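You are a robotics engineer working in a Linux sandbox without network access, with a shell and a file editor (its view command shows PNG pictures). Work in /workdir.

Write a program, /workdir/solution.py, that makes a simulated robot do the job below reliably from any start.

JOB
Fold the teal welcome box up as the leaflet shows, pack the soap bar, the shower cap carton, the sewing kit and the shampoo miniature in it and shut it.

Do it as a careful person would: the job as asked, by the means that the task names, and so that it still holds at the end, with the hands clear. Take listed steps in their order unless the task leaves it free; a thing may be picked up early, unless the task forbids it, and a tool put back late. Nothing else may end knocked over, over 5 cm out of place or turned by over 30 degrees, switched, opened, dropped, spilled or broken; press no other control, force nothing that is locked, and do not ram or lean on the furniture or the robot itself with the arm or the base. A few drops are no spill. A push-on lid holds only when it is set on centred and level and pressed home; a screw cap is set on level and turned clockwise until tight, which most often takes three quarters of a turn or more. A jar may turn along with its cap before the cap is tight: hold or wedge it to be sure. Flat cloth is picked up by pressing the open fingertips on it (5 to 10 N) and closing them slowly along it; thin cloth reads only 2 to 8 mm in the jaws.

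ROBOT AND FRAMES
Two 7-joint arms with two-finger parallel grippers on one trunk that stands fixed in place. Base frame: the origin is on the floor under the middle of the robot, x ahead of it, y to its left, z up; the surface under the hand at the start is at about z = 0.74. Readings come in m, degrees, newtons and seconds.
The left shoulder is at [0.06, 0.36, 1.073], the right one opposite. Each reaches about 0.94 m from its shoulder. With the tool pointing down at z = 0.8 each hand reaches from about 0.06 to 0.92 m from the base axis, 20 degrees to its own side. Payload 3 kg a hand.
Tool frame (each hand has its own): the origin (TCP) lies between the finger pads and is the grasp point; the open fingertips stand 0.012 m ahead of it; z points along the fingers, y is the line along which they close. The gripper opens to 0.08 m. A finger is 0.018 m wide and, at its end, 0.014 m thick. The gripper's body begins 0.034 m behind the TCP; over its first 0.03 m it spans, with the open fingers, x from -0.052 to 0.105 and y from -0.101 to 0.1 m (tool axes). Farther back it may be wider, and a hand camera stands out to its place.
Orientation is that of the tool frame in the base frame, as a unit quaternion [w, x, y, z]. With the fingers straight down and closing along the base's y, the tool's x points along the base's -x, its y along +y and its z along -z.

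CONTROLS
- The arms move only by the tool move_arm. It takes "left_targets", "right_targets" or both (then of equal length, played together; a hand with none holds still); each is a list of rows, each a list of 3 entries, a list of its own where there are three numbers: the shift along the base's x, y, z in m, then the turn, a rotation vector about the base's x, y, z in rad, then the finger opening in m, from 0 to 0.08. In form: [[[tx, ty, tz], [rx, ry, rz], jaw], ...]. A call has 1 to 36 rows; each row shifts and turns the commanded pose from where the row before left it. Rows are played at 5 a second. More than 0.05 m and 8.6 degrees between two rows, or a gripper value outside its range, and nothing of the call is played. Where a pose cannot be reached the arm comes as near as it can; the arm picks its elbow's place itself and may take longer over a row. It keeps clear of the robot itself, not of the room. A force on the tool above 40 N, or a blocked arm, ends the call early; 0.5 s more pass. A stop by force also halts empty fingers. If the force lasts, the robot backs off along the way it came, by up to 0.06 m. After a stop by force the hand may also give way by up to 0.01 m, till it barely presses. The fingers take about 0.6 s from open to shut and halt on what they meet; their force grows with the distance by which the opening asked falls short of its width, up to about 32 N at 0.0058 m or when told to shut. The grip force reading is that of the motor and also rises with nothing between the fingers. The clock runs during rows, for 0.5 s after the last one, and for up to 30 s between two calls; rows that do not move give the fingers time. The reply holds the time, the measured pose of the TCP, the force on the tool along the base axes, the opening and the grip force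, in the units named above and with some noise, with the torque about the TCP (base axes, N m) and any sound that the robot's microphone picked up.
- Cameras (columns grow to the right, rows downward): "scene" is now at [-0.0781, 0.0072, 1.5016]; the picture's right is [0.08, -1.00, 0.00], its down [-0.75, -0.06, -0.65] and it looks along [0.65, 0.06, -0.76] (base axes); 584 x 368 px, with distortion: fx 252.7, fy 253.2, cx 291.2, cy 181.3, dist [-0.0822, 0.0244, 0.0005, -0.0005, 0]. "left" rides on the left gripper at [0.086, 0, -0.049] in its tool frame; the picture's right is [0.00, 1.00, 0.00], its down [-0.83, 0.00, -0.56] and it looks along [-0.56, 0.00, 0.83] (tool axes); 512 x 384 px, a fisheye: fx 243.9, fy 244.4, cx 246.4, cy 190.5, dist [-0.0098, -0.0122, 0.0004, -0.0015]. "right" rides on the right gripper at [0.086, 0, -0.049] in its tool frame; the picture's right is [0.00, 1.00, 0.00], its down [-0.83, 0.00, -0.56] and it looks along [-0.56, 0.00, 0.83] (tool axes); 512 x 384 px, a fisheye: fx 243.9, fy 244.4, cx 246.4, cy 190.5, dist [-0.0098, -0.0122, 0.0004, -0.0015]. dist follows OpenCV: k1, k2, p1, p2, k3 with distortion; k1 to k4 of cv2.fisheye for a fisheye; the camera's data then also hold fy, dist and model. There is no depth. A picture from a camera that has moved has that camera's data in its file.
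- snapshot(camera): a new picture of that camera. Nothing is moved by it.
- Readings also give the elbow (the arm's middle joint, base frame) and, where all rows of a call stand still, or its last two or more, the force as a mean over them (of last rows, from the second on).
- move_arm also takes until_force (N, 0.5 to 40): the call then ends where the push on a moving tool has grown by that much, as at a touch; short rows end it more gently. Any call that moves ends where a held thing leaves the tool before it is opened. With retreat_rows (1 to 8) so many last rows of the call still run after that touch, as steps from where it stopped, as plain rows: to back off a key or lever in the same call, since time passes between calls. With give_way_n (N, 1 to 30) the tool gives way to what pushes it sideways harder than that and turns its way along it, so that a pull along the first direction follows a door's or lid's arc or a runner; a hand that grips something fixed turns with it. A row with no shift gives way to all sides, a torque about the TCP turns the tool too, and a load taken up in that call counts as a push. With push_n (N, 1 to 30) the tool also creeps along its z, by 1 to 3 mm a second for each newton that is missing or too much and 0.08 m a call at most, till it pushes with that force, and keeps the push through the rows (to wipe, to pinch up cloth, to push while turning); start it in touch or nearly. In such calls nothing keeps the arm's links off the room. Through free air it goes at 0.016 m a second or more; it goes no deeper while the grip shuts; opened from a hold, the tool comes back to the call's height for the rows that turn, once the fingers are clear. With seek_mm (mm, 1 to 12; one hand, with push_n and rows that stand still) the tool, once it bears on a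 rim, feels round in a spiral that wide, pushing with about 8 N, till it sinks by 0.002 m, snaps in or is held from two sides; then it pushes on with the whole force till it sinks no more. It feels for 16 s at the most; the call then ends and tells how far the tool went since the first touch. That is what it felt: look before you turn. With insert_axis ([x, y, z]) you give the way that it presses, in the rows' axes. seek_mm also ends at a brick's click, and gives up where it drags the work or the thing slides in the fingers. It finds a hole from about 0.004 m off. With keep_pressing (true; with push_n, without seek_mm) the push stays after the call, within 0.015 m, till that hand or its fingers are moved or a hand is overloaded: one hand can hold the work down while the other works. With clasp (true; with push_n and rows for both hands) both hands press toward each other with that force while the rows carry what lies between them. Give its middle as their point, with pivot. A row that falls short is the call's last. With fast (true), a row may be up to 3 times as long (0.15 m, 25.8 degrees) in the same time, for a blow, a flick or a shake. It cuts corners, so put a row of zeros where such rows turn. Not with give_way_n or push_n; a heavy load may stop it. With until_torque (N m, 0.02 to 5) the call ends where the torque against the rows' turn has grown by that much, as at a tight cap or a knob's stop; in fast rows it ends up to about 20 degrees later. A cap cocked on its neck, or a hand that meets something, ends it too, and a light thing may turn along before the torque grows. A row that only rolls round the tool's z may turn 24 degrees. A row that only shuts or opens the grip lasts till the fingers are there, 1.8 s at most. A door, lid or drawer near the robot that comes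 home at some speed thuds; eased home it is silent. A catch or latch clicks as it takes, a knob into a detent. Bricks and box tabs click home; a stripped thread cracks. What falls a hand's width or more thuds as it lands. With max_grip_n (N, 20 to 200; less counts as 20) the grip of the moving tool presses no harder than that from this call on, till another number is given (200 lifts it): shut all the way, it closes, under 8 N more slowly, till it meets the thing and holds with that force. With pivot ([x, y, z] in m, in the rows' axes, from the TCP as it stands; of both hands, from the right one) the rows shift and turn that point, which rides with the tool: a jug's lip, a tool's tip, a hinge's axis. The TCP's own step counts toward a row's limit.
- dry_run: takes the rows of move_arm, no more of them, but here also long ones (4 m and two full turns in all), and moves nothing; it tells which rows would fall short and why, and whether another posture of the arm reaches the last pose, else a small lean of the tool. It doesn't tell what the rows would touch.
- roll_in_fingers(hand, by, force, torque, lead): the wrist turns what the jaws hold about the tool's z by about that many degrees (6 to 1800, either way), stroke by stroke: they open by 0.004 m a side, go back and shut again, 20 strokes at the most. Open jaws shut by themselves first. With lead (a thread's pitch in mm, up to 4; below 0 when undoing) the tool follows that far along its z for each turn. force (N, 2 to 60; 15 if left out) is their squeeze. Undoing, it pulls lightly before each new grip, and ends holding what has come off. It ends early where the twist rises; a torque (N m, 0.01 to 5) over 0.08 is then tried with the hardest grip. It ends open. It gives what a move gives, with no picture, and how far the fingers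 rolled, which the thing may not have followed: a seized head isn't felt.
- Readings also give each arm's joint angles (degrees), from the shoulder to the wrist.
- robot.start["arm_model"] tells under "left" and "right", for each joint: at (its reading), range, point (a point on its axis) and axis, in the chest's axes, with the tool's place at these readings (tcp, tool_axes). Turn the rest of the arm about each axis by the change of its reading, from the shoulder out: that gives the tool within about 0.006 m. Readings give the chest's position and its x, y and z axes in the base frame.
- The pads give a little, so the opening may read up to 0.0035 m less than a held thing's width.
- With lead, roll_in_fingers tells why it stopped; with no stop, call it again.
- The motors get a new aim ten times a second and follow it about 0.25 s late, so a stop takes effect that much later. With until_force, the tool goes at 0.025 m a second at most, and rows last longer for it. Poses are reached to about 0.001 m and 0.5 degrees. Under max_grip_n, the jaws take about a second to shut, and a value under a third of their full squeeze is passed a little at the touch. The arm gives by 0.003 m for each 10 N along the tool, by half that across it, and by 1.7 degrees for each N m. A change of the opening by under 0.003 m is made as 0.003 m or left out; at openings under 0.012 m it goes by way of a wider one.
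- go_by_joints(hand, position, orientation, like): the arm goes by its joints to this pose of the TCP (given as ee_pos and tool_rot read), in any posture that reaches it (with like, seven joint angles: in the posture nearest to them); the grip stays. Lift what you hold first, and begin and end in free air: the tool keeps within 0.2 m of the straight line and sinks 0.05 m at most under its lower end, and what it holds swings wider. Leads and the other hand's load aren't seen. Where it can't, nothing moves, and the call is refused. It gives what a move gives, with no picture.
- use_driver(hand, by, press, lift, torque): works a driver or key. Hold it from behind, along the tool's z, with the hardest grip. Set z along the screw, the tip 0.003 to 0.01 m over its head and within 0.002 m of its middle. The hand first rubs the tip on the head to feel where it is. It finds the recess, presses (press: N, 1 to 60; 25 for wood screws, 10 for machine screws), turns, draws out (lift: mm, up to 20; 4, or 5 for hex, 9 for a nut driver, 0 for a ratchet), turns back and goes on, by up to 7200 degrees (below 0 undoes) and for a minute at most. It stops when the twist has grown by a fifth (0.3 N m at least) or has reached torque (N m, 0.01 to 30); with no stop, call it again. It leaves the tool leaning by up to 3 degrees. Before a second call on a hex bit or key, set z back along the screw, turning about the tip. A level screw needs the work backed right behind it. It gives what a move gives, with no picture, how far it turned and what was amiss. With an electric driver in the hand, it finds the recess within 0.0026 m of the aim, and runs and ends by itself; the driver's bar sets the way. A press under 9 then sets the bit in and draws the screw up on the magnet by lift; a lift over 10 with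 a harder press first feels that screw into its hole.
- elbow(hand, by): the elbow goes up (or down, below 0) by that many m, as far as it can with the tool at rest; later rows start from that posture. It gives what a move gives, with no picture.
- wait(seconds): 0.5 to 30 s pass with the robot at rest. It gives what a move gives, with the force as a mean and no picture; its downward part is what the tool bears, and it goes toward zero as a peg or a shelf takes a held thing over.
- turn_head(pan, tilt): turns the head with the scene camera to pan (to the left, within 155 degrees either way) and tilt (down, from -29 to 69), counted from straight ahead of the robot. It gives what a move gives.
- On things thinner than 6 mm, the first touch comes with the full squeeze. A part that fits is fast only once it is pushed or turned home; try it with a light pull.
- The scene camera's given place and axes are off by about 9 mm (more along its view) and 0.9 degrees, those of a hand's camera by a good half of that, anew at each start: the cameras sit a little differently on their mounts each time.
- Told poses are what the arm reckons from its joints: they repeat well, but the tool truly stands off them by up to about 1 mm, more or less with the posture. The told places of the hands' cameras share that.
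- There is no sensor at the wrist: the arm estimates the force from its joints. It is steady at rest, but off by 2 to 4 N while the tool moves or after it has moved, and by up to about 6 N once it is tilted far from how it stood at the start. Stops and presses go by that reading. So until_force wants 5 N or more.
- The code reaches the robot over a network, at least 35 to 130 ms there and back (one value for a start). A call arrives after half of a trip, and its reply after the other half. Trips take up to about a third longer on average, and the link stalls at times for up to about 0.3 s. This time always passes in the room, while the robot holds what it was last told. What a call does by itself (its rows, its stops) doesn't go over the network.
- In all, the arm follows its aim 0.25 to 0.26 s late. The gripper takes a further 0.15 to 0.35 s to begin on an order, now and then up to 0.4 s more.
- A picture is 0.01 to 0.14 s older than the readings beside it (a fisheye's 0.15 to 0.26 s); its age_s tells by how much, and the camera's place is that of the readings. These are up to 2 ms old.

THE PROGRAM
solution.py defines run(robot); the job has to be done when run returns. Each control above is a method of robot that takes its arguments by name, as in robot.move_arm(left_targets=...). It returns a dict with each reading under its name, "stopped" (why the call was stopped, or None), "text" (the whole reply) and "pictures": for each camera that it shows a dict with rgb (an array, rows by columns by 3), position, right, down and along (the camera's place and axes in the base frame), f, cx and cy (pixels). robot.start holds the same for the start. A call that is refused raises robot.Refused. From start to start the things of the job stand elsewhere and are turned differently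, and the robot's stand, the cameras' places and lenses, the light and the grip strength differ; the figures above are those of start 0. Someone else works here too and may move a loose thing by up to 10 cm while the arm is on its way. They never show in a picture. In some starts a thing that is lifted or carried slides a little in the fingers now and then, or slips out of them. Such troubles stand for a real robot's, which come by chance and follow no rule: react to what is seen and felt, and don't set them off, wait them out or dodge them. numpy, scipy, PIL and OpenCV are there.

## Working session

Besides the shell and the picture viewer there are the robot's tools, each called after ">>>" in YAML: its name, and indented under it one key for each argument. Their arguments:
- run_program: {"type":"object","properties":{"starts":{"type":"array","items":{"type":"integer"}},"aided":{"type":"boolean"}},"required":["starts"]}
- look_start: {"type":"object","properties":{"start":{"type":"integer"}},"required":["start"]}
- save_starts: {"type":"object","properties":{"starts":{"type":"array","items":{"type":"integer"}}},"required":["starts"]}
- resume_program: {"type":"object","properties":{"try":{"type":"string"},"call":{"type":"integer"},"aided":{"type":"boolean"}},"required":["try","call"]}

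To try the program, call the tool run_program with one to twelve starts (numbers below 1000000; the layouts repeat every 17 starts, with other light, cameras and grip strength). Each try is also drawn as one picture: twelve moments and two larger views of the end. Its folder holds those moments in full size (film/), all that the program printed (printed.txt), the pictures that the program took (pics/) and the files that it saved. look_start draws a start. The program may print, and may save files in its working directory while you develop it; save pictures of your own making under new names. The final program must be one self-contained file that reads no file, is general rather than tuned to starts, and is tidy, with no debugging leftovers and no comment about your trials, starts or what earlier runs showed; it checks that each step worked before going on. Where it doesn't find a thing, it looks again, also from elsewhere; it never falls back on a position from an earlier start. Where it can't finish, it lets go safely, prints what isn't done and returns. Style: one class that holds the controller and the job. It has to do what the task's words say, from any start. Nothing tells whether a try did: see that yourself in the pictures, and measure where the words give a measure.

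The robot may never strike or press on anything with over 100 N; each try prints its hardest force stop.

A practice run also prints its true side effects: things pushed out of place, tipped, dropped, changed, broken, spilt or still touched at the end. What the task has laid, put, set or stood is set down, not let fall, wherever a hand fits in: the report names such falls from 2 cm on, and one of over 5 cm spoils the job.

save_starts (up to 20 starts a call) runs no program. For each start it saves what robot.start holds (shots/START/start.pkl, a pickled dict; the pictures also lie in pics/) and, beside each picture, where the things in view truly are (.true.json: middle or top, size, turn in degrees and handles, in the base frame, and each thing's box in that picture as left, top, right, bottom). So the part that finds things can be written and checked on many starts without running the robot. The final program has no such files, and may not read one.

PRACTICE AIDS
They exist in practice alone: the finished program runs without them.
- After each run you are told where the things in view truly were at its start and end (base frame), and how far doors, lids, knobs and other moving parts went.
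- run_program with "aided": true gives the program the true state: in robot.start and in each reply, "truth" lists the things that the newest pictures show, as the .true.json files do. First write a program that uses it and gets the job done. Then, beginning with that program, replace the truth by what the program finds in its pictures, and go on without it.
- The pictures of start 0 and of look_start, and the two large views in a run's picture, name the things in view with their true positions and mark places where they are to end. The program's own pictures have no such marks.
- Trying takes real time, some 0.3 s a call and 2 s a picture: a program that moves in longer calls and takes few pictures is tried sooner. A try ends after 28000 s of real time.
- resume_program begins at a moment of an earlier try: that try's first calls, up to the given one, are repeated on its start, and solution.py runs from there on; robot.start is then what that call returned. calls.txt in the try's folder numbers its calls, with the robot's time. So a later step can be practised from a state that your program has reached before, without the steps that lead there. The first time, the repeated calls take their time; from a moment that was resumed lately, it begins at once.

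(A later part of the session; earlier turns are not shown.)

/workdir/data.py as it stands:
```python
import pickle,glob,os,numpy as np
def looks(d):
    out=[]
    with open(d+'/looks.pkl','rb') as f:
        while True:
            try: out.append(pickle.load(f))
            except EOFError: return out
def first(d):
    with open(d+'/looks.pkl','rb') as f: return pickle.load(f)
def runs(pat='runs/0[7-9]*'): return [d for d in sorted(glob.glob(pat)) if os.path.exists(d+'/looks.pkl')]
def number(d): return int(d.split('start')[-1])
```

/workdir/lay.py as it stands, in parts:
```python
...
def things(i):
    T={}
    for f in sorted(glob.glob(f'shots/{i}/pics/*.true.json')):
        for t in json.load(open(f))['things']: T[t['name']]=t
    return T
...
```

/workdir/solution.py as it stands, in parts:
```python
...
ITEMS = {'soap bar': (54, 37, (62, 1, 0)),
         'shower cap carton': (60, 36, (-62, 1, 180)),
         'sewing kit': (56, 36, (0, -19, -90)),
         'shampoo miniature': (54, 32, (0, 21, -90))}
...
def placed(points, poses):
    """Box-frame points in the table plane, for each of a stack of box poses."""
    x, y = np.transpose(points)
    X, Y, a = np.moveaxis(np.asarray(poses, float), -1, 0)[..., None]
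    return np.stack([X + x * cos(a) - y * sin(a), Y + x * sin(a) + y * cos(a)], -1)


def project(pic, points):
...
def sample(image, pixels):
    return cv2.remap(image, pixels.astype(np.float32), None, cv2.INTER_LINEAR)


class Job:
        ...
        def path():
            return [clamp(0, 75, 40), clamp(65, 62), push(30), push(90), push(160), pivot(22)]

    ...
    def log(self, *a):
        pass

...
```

View /tmp/a.png

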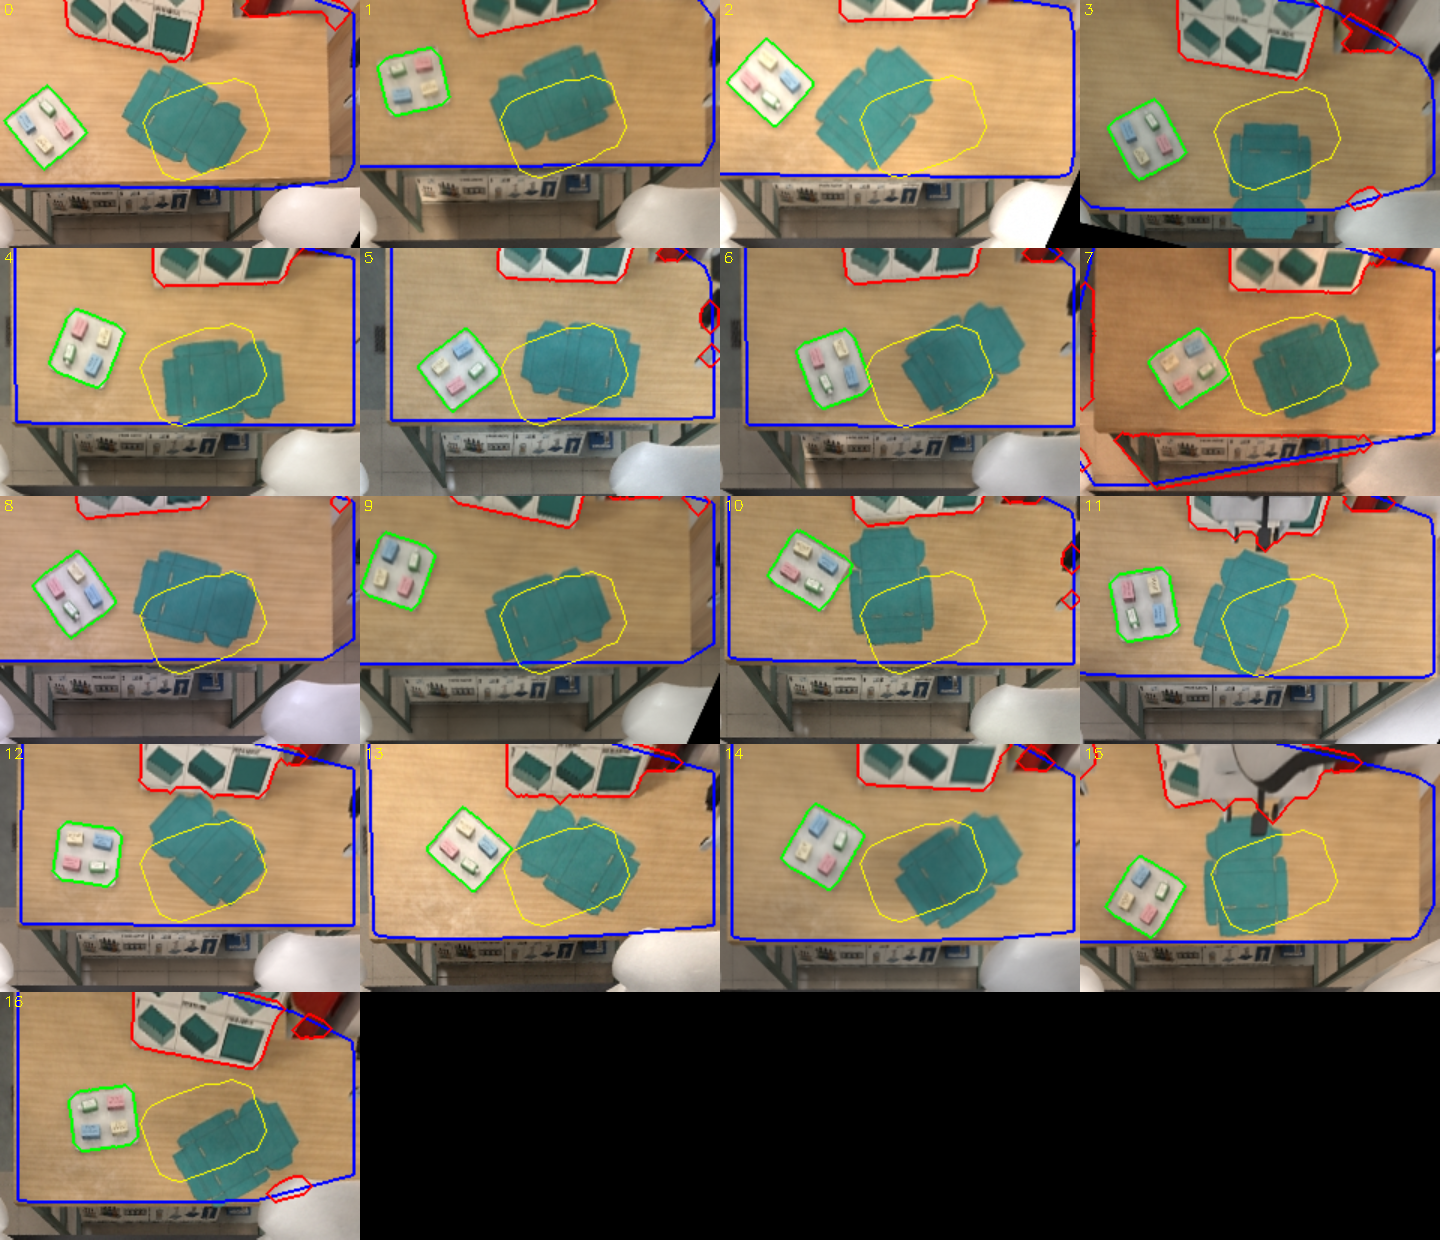

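```bash
cd /workdir; cat > /tmp/col.py <<'E'
import sys; sys.path.insert(0,'/workdir')
import pickle,numpy as np,cv2,lay,data
from solution import *
np.set_printoptions(precision=2,suppress=True,linewidth=200)
for d in data.runs('runs/07[5789]*'):
    L=data.first(d); pic=L['pic']; T=lay.things(data.number(d)%17); b=T['teal welcome box']; box=np.array([b['centre'][0]*1000,b['centre'][1]*1000,b['yaw']])
    def col(P,z): return np.median(sample(pic['rgb'],project(pic,np.c_[P,np.full(len(P),z)])[None])[0],0)+1.
    teal=col(placed([(x,y) for x in(-60,0,60) for y in(-30,0,30,130)],box),743)
    wood=col(placed([(x,y) for x in(-170,170) for y in(-100,-30,0,30,130)],box),741)
    t=T['amenity tray']; tray=col(placed([(0,0),(10,0),(0,10),(-10,0),(0,-10),(0,70),(0,-70)],[t['centre'][0]*1000,t['centre'][1]*1000,t['yaw']]),744)
    f=lambda c: np.log([c[0]/c[1],c[2]/c[1]])
    it=[f(col(placed([(x,y) for x in (-15,0,15) for y in(-10,10)],[T[n]['centre'][0]*1000,T[n]['centre'][1]*1000,T[n]['yaw']]),761))-f(tray) for n in ITEMS]
    print(d[5:],'teal',teal,'wood',wood,'tray',tray,'| teal-tray',f(teal)-f(tray),'wood-tray',f(wood)-f(tray))
E
python /tmp/col.py; python - <<'E'
import sys; sys.path.insert(0,'/workdir')
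import data,cv2,numpy as np
L=data.looks('/workdir/runs/079_start25')
print([(i,l['kind'],l.get('h'),l.get('names',l.get('name'))) for i,l in enumerate(L)])
E
```

```text
[(0, 'find', 'scene', ()), (1, 'cal', 'right', ()), (2, 'cal', 'right', ()), (3, 'cal', 'right', ()), (4, 'locate', 'right', ('right side',)), (5, 'locate', 'right', ('right side',)), (6, 'locate', 'right', ('right side',)), (7, 'locate', 'right', ('left side', 'right side')), (8, 'locate', 'right', ('left side',)), (9, 'locate', 'right', ('left side',)), (10, 'locate', 'right', ('left side',)), (11, 'cal', 'left', ()), (12, 'cal', 'left', ()), (13, 'cal', 'left', ()), (14, 'locate', 'right', ('left back ear', 'right back ear')), (15, 'locate', 'left', ('left front ear', 'right front ear')), (16, 'locate', 'left', ('inner wall', 'wall top')), (17, 'locate', 'left', ('inner wall', 'wall top')), (18, 'locate', 'left', ('front wall', 'wall top', 'inner wall')), (19, 'locate', 'left', ('front wall', 'wall top', 'inner wall')), (20, 'locate', 'right', ()), (21, 'locate', 'right', ('left lid wing',)), (22, 'locate', 'right', ('left lid wing',)), (23, 'locate', 'right', ('right lid wing',)), (24, 'locate', 'right', ('right lid wing',)), (25, 'locate', 'right', ('right lid wing',)), (26, 'locate', 'right', ('lid flap',)), (27, 'locate', 'right', ('lid flap',)), (28, 'item', None, 'soap bar'), (29, 'item', None, 'soap bar'), (30, 'item', None, 'soap bar'), (31, 'item', None, 'shower cap carton'), (32, 'item', None, 'shower cap carton'), (33, 'item', None, 'shower cap carton'), (34, 'item', None, 'sewing kit'), (35, 'item', None, 'sewing kit'), (36, 'item', None, 'sewing kit'), (37, 'item', None, 'shampoo miniature'), (38, 'item', None, 'shampoo miniature'), (39, 'item', None, 'shampoo miniature'), (40, 'locate',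 'left', ()), (41, 'locate', 'left', ('back wall', 'lid'))]Traceback (most recent call last):
  File "/tmp/col.py", line 10, in <module>
    t=T['amenity tray']; tray=col(placed([(0,0),(10,0),(0,10),(-10,0),(0,-10),(0,70),(0,-70)],[t['centre'][0]*1000,t['centre'][1]*1000,t['yaw']]),744)
      ~^^^^^^^^^^^^^^^^
KeyError: 'amenity tray'
```

```bash
cd /workdir; sed -i "s/t=T\['amenity tray'\]; tray=col(placed(\[(0,0),(10,0),(0,10),(-10,0),(0,-10),(0,70),(0,-70)\],\[t\['centre'\]\[0\]\*1000,t\['centre'\]\[1\]\*1000,t\['yaw'\]\]),744)/c=np.mean([T[n]['centre'] for n in ITEMS],0)*1000; tray=col(placed([(0,0),(5,0),(0,5),(-5,0),(0,-5)],[c[0],c[1],0]),744)/" /tmp/col.py; python /tmp/col.py; cat > /tmp/sheet.py <<'E'
import sys; sys.path.insert(0,'/workdir')
import data,cv2,numpy as np
L=data.looks('/workdir/runs/'+sys.argv[1]); idx=[int(a) for a in sys.argv[3:]]; cols=int(sys.argv[2])
ims=[]
for i in idx:
    im=cv2.resize(L[i]['pic']['rgb'][:,:,::-1],(512,384)).copy(); cv2.putText(im,str(i),(5,18),0,0.6,(0,255,255),2); ims.append(im)
while len(ims)%cols: ims.append(ims[0]*0)
cv2.imwrite('/tmp/a.png',np.vstack([np.hstack(ims[k:k+cols]) for k in range(0,len(ims),cols)]))
E
python /tmp/sheet.py 079_start25 3 1 3 5 6 10 15 17 18 19 25 27 41
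```

```text
075_start13 teal [ 69.5 132.  126.5] wood [206.5 165.  115.5] tray [254. 240. 222.] | teal-tray [-0.7   0.04] wood-tray [ 0.17 -0.28]
075_start9 teal [ 60.5 120.5 121.5] wood [175.5 147.  107.5] tray [208. 207. 201.] | teal-tray [-0.69  0.04] wood-tray [ 0.17 -0.28]
077_start1 teal [ 62.  116.5 107. ] wood [177.5 138.5  90. ] tray [211. 198. 176.] | teal-tray [-0.69  0.03] wood-tray [ 0.18 -0.31]
077_start12 teal [ 66.  125.  124.5] wood [199.  160.5 116. ] tray [223. 213. 205.] | teal-tray [-0.68  0.03] wood-tray [ 0.17 -0.29]
077_start16 teal [ 59.5 115.  111. ] wood [167.  132.5  89.5] tray [211. 204. 190.] | teal-tray [-0.69  0.04] wood-tray [ 0.2  -0.32]
077_start6 teal [ 56.5 111.  109. ] wood [177.5 148.  104.5] tray [188. 185. 178.] | teal-tray [-0.69  0.02] wood-tray [ 0.17 -0.31]
077_start9 teal [ 59.5 121.  122. ] wood [169.5 147.  107. ] tray [214. 214. 207.] | teal-tray [-0.71  0.04] wood-tray [ 0.14 -0.28]
078_start14 teal [ 53.  107.  105.5] wood [187.  154.  107.5] tray [205. 201. 193.] | teal-tray [-0.72  0.03] wood-tray [ 0.17 -0.32]
078_start21 teal [ 65.  124.5 116. ] wood [144.5 127.   96.5] tray [224. 217. 200.] | teal-tray [-0.68  0.01] wood-tray [ 0.1  -0.19]
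078_start26 teal [ 64.  124.  119.5] wood [163. 152. 117.] tray [202. 150. 150.] | teal-tray [-0.96 -0.04] wood-tray [-0.23 -0.26]
078_start4 teal [ 56.  112.  112.5] wood [154.5 137.5 108.5] tray [209. 208. 202.] | teal-tray [-0.7   0.03] wood-tray [ 0.11 -0.21]
078_start43 teal [ 57. 112. 108.] wood [155.5 134.5  91.5] tray [197. 195. 182.] | teal-tray [-0.69  0.03] wood-tray [ 0.13 -0.32]
078_start7 teal [ 54.  114.  118.5] wood [162.5 141.5 105. ] tray [195. 204. 205.] | teal-tray [-0.7   0.03] wood-tray [ 0.18 -0.3 ]
079_start17 teal [ 73.  135.  127.5] wood [220.  169.5 120.5] tray [248. 232. 218.] | teal-tray [-0.68  0.01] wood-tray [ 0.19 -0.28]
079_start19 teal [ 87.5 158.5 147.5] wood [246. 196. 138.] tray [243. 242. 219.] | teal-tray [-0.6   0.03] wood-tray [ 0.22 -0.25]
079_start20 teal [ 54.5 112.5 111. ] wood [154.  131.5  94.5] tray [172. 176. 168.] | teal-tray [-0.7   0.03] wood-tray [ 0.18 -0.28]
079_start21 teal [ 64.5 124.5 116.5] wood [144.5 127.   96.5] tray [224. 217. 200.] | teal-tray [-0.69  0.02] wood-tray [ 0.1  -0.19]
079_start22 teal [ 64.  134.5 139.5] wood [184.5 158.5 119.5] tray [203. 210. 212.] | teal-tray [-0.71  0.03] wood-tray [ 0.19 -0.29]
079_start24 teal [ 60.  100.5  88. ] wood [182.5 130.   80.5] tray [205. 177. 152.] | teal-tray [-0.66  0.02] wood-tray [ 0.19 -0.33]
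079_start25 teal [ 62.5 121.5 132.5] wood [176.  140.5 107. ] tray [221. 215. 228.] | teal-tray [-0.69  0.03] wood-tray [ 0.2  -0.33]
079_start27 teal [ 62.5 124.5 121. ] wood [181. 150. 106.] tray [199. 196. 183.] | teal-tray [-0.7   0.04] wood-tray [ 0.17 -0.28]
```

View /tmp/a.png

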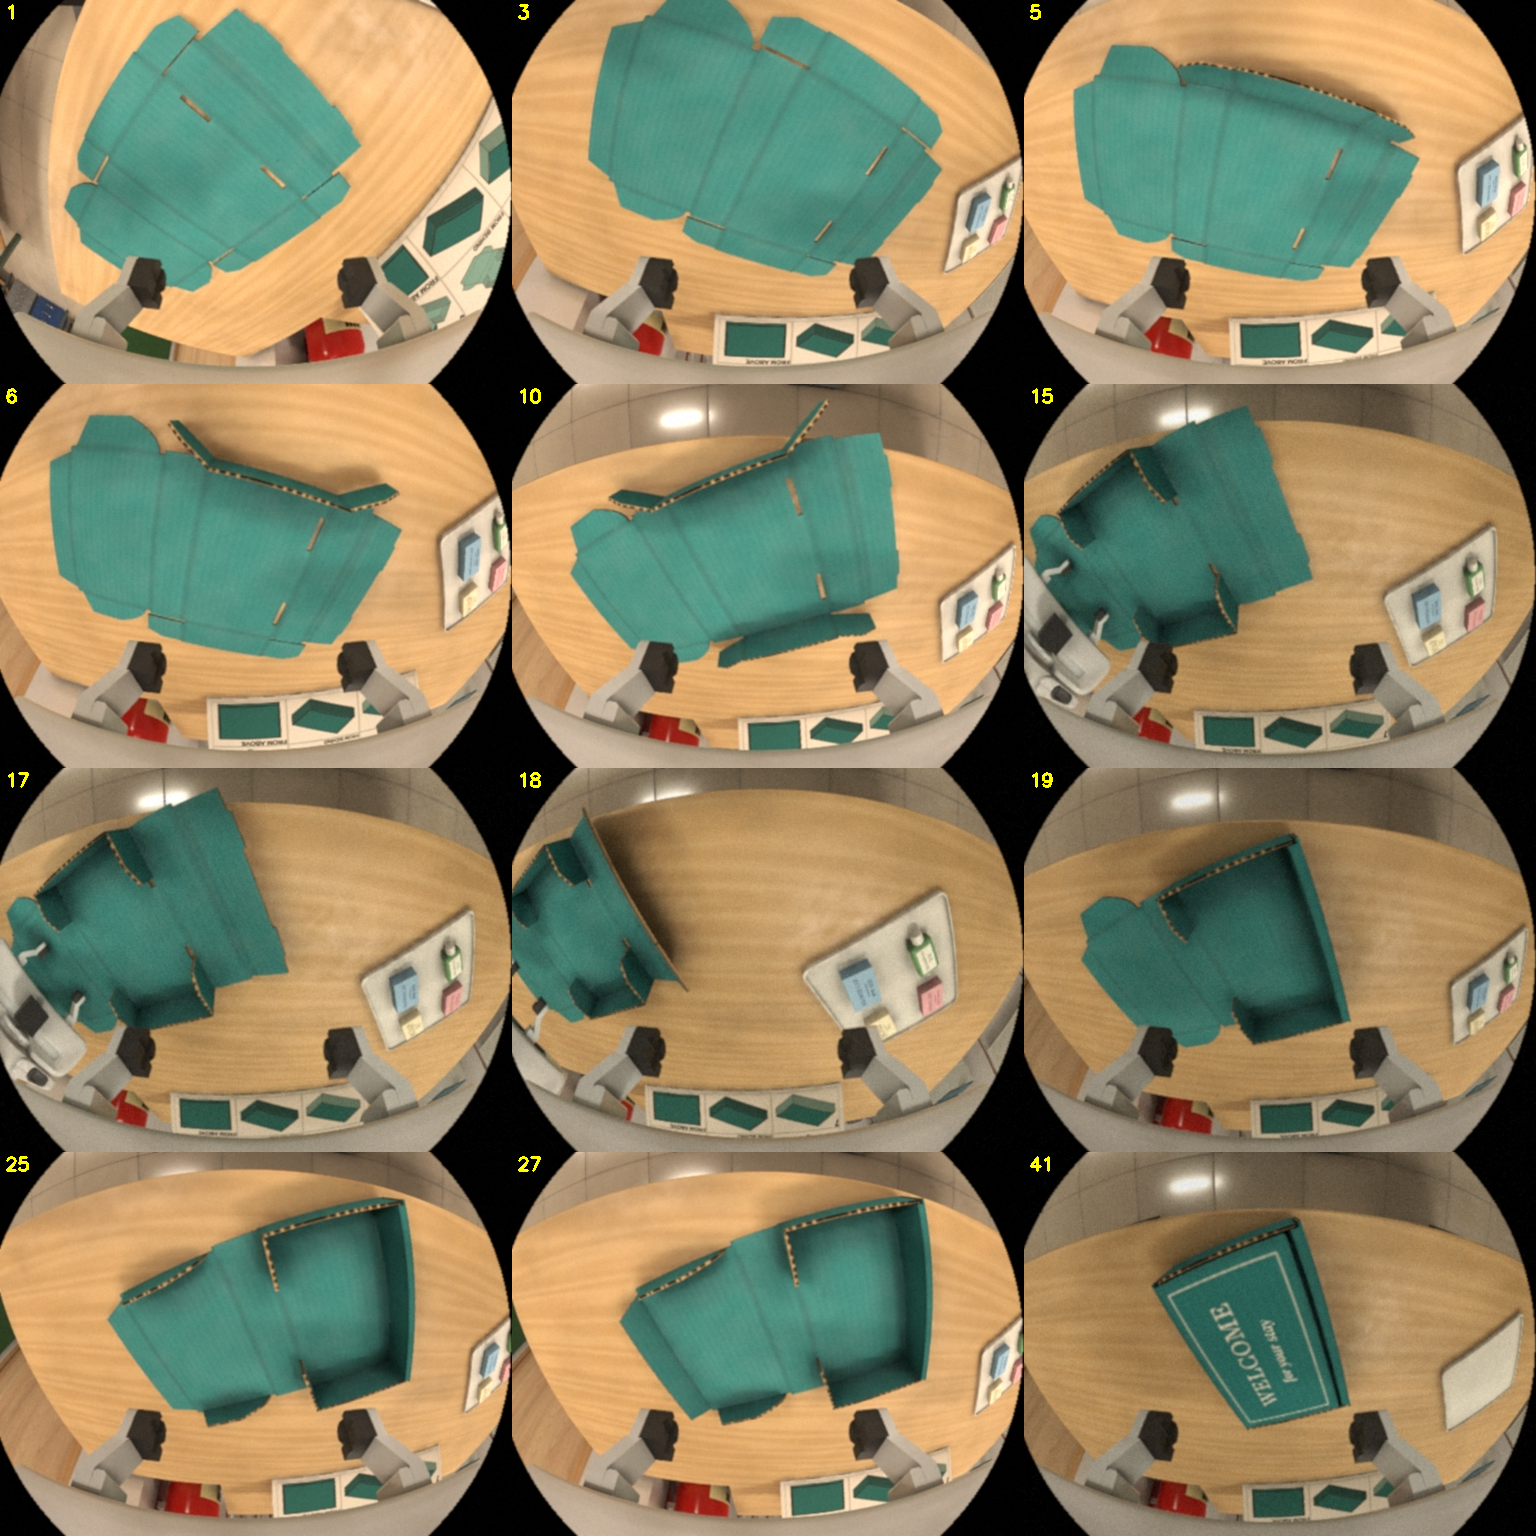

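```bash
cd /workdir; for s in 19 20 25 27; do sed -n '/== pack/,/== shut/p' runs/079_start$s/log.txt | grep -v 'local\|over L\|pushed' | cut -c1-70 | paste -sd' ' | cut -c1-1300; echo; done; python - <<'E'
import sys; sys.path.insert(0,'/workdir')
import data,cv2,numpy as np
ims=[]
for r,idx in (('079_start25',(0,1,4,7,10,11)),('079_start19',(0,1,4,7,10,11))):
    L=[l for l in data.looks('/workdir/runs/'+r) if l['kind']=='item']
    ims+=[L[i]['pic']['rgb'][:,:,::-1] for i in idx]
cv2.imwrite('/tmp/a.png',np.vstack([np.hstack(ims[k:k+3]) for k in range(0,12,3)]))
E
```

```text
== pack #611 #614 soap bar [0.718, 0.286, 0.752] -128.0 0 #619 soap bar [0.718, 0.286, 0.752] -128.0 0 #623 grasp L [-326.8 -362.3    8.9] F[0 0 1] w36.5 g20 | 531,-165,-161 #628 down L [43.4  0.6  7.9] F[0 0 0] w36.5 g20 | 531,-165,-161  #637 soap bar [0.473, -0.185, 0.752] -71.0 0 #640 shower cap carton [0.656, 0.215, 0.752] -137.0 0 #645 shower cap carton [0.656, 0.215, 0.752] -137.0 0 #649 grasp L [-244.8 -316.2    9.3] F[0 1 1] w34.8 g16 | 531,-165,-160 #654 down L [-42.9   1.5   8.2] F[ 1 -1  2] w34.8 g17 | 531,-165,-161  #663 shower cap carton [0.587, -0.146, 0.751] -70.0 0 #666 sewing kit [0.655, 0.341, 0.752] -135.0 0 #671 sewing kit [0.655, 0.341, 0.752] -135.0 0 #675 grasp L [-285.4 -435.7    9. ] F[ 0 -1  1] w35.3 g20 | 531,-165,- #680 down L [-0.9 -0.4  7.9] F[0 0 1] w35.3 g20 | 531,-165,-161  #689 sewing kit [0.527, -0.148, 0.751] -161.0 0 #692 shampoo miniature [0.594, 0.272, 0.752] -126.0 0 #697 shampoo miniature [0.594, 0.272, 0.752] -126.0 0 #701 grasp L [-205.1 -391.     8.7] F[1 1 1] w31.5 g20 | 531,-165,-160 #706 down L [ 0.4 39.8  7.5] F[-1  0  1] w31.5 g20 | 531,-165,-161  #715 shampoo miniature [0.539, -0.187, 0.752] -161.0 0 #718 locate   | 531,-165,-161  == shut #718

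== pack #521 #524 soap bar [0.442, 0.247, 0.752] 32.0 0 #529 soap bar [0.442, 0.247, 0.752] 32.0 0 #533 grasp L [ -84.1 -406.6    8.6] F[2 0 3] w36.6 g19 | 493,-165,-161 #538 down L [42.5  2.1 12.3] F[1 1 3] w36.3 g18 | 493,-165,-161  #547 soap bar [0.437, -0.187, 0.752] 109.0 0 #550 shower cap carton [0.525, 0.292, 0.752] 23.0 0 #555 shower cap carton [0.525, 0.292, 0.752] 23.0 0 #559 grasp L [-177.4 -422.7    8.8] F[1 0 2] w35.0 g17 | 492,-165,-161 #564 down L [-43.    1.2   7.8] F[ 1 -1  2] w35.0 g17 | 492,-165,-161  #573 shower cap carton [0.549, -0.147, 0.752] -71.0 0 #576 sewing kit [0.483, 0.173, 0.752] 25.0 0 #581 sewing kit [0.458, 0.206, 0.752] 32.0 0 #583 sewing kit [0.458, 0.206, 0.752] 32.0 0 #587 grasp L [ -86.2 -362.7    9.2] F[3 1 2] w35.3 g19 | 492,-165,-161 #592 down L [-0.2 -0.8  8.3] F[1 1 2] w35.3 g18 | 492,-165,-161  #601 sewing kit [0.488, -0.149, 0.751] 19.0 0 #604 shampoo miniature [0.564, 0.217, 0.752] 34.0 0 #609 shampoo miniature [0.564, 0.217, 0.752] 34.0 0 #613 grasp L [-190.5 -338.9    9.3] F[2 1 3] w31.3 g18 | 492,-165,-161 #618 down L [-0.3 39.4  8.3] F[2 1 3] w31.3 g19 | 492,-165,-161  #627 shampoo miniature [0.499, -0.187, 0.752] 22.0 0 #630 locate   | 492,-165,-161  == shut #630

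== pack #533 #536 soap bar [0.695, 0.19, 0.752] -141.0 0 #541 soap bar [0.695, 0.19, 0.752] -141.0 0 #545 grasp L [-274.1 -292.7    8.8] F[1 1 1] w36.6 g20 | 538,-179,-160 #550 down L [42.6  1.6  7.5] F[0 0 3] w36.6 g20 | 538,-179,-160  #559 soap bar [0.483, -0.202, 0.752] -70.0 0 #562 shower cap carton [0.618, 0.136, 0.752] -150.0 0 #567 shower cap carton [0.618, 0.136, 0.752] -150.0 0 #571 grasp L [-182.6 -268.6    9.2] F[-1  1  2] w34.8 g18 | 538,-179,- #576 down L [-42.6   1.2   8.2] F[0 1 3] w34.8 g18 | 538,-179,-160  #585 shower cap carton [0.595, -0.16, 0.751] -70.0 0 #588 sewing kit [0.646, 0.258, 0.752] -148.0 0 #593 sewing kit [0.646, 0.258, 0.752] -148.0 0 #597 grasp L [-250.2 -374.2    8.9] F[-1  0  2] w35.4 g20 | 538,-179,- #602 down L [ 0.1 -1.1  7.9] F[-1  0  2] w35.4 g19 | 538,-179,-160  #611 sewing kit [0.532, -0.163, 0.751] -160.0 0 #614 shampoo miniature [0.57, 0.206, 0.752] -139.0 0 #619 shampoo miniature [0.57, 0.206, 0.752] -139.0 0 #623 grasp L [-161.6 -351.2    9.2] F[-1  0  1] w31.5 g18 | 538,-179,- #628 down L [-0.4 40.9  8.2] F[-2  0  2] w31.5 g20 | 538,-179,-160  #637 shampoo miniature [0.548, -0.2, 0.751] -166.0 0 #640 locate   | 538,-179,-160  == shut #640

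== pack #577 #580 soap bar [0.774, 0.154, 0.752] -115.0 0 #585 soap bar [0.774, 0.154, 0.752] -115.0 0 #589 grasp L [-334.3 -214.1    8.8] F[ 0  2 -1] w36.6 g16 | 526,-155,- #594 down L [42.3  1.8 10.2] F[-1  2 -1] w36.6 g16 | 528,-159,-163  #603 soap bar [0.469, -0.176, 0.751] -72.0 0 #606 shower cap carton [0.729, 0.071, 0.752] -124.0 0 #611 shower cap carton [0.729, 0.071, 0.752] -124.0 0 #615 grasp L [-264.8 -149.7    9. ] F[ 0  2 -2] w34.7 g15 | 527,-159,- #620 down L [-43.6   1.1   7.8] F[ 0  2 -2] w34.7 g15 | 527,-159,-163  #629 shower cap carton [0.583, -0.137, 0.751] -71.0 0 #632 sewing kit [0.7, 0.194, 0.752] -122.0 0 #637 sewing kit [0.7, 0.194, 0.752] -122.0 0 #641 grasp L [-276.6 -275.3    9.5] F[-1  2 -2] w35.5 g16 | 527,-159,- #646 down L [-0.7  0.6  8.3] F[-2  3 -2] w35.5 g16 | 527,-159,-163  #655 sewing kit [0.521, -0.14, 0.751] -162.0 0 #658 shampoo miniature [0.655, 0.114, 0.752] -113.0 0 #663 shampoo miniature [0.655, 0.114, 0.752] -113.0 0 #667 grasp L [-208.1 -214.     9.1] F[ 0  2 -2] w31.5 g16 | 527,-158,- #672 down L [-0.3 40.5  8.3] F[0 1 0] w31.5 g16 | 527,-158,-163  #681 shampoo miniature [0.533, -0.177, 0.751] -162.0 0 #684 locate   | 527,-158,-163  == shut #684
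```

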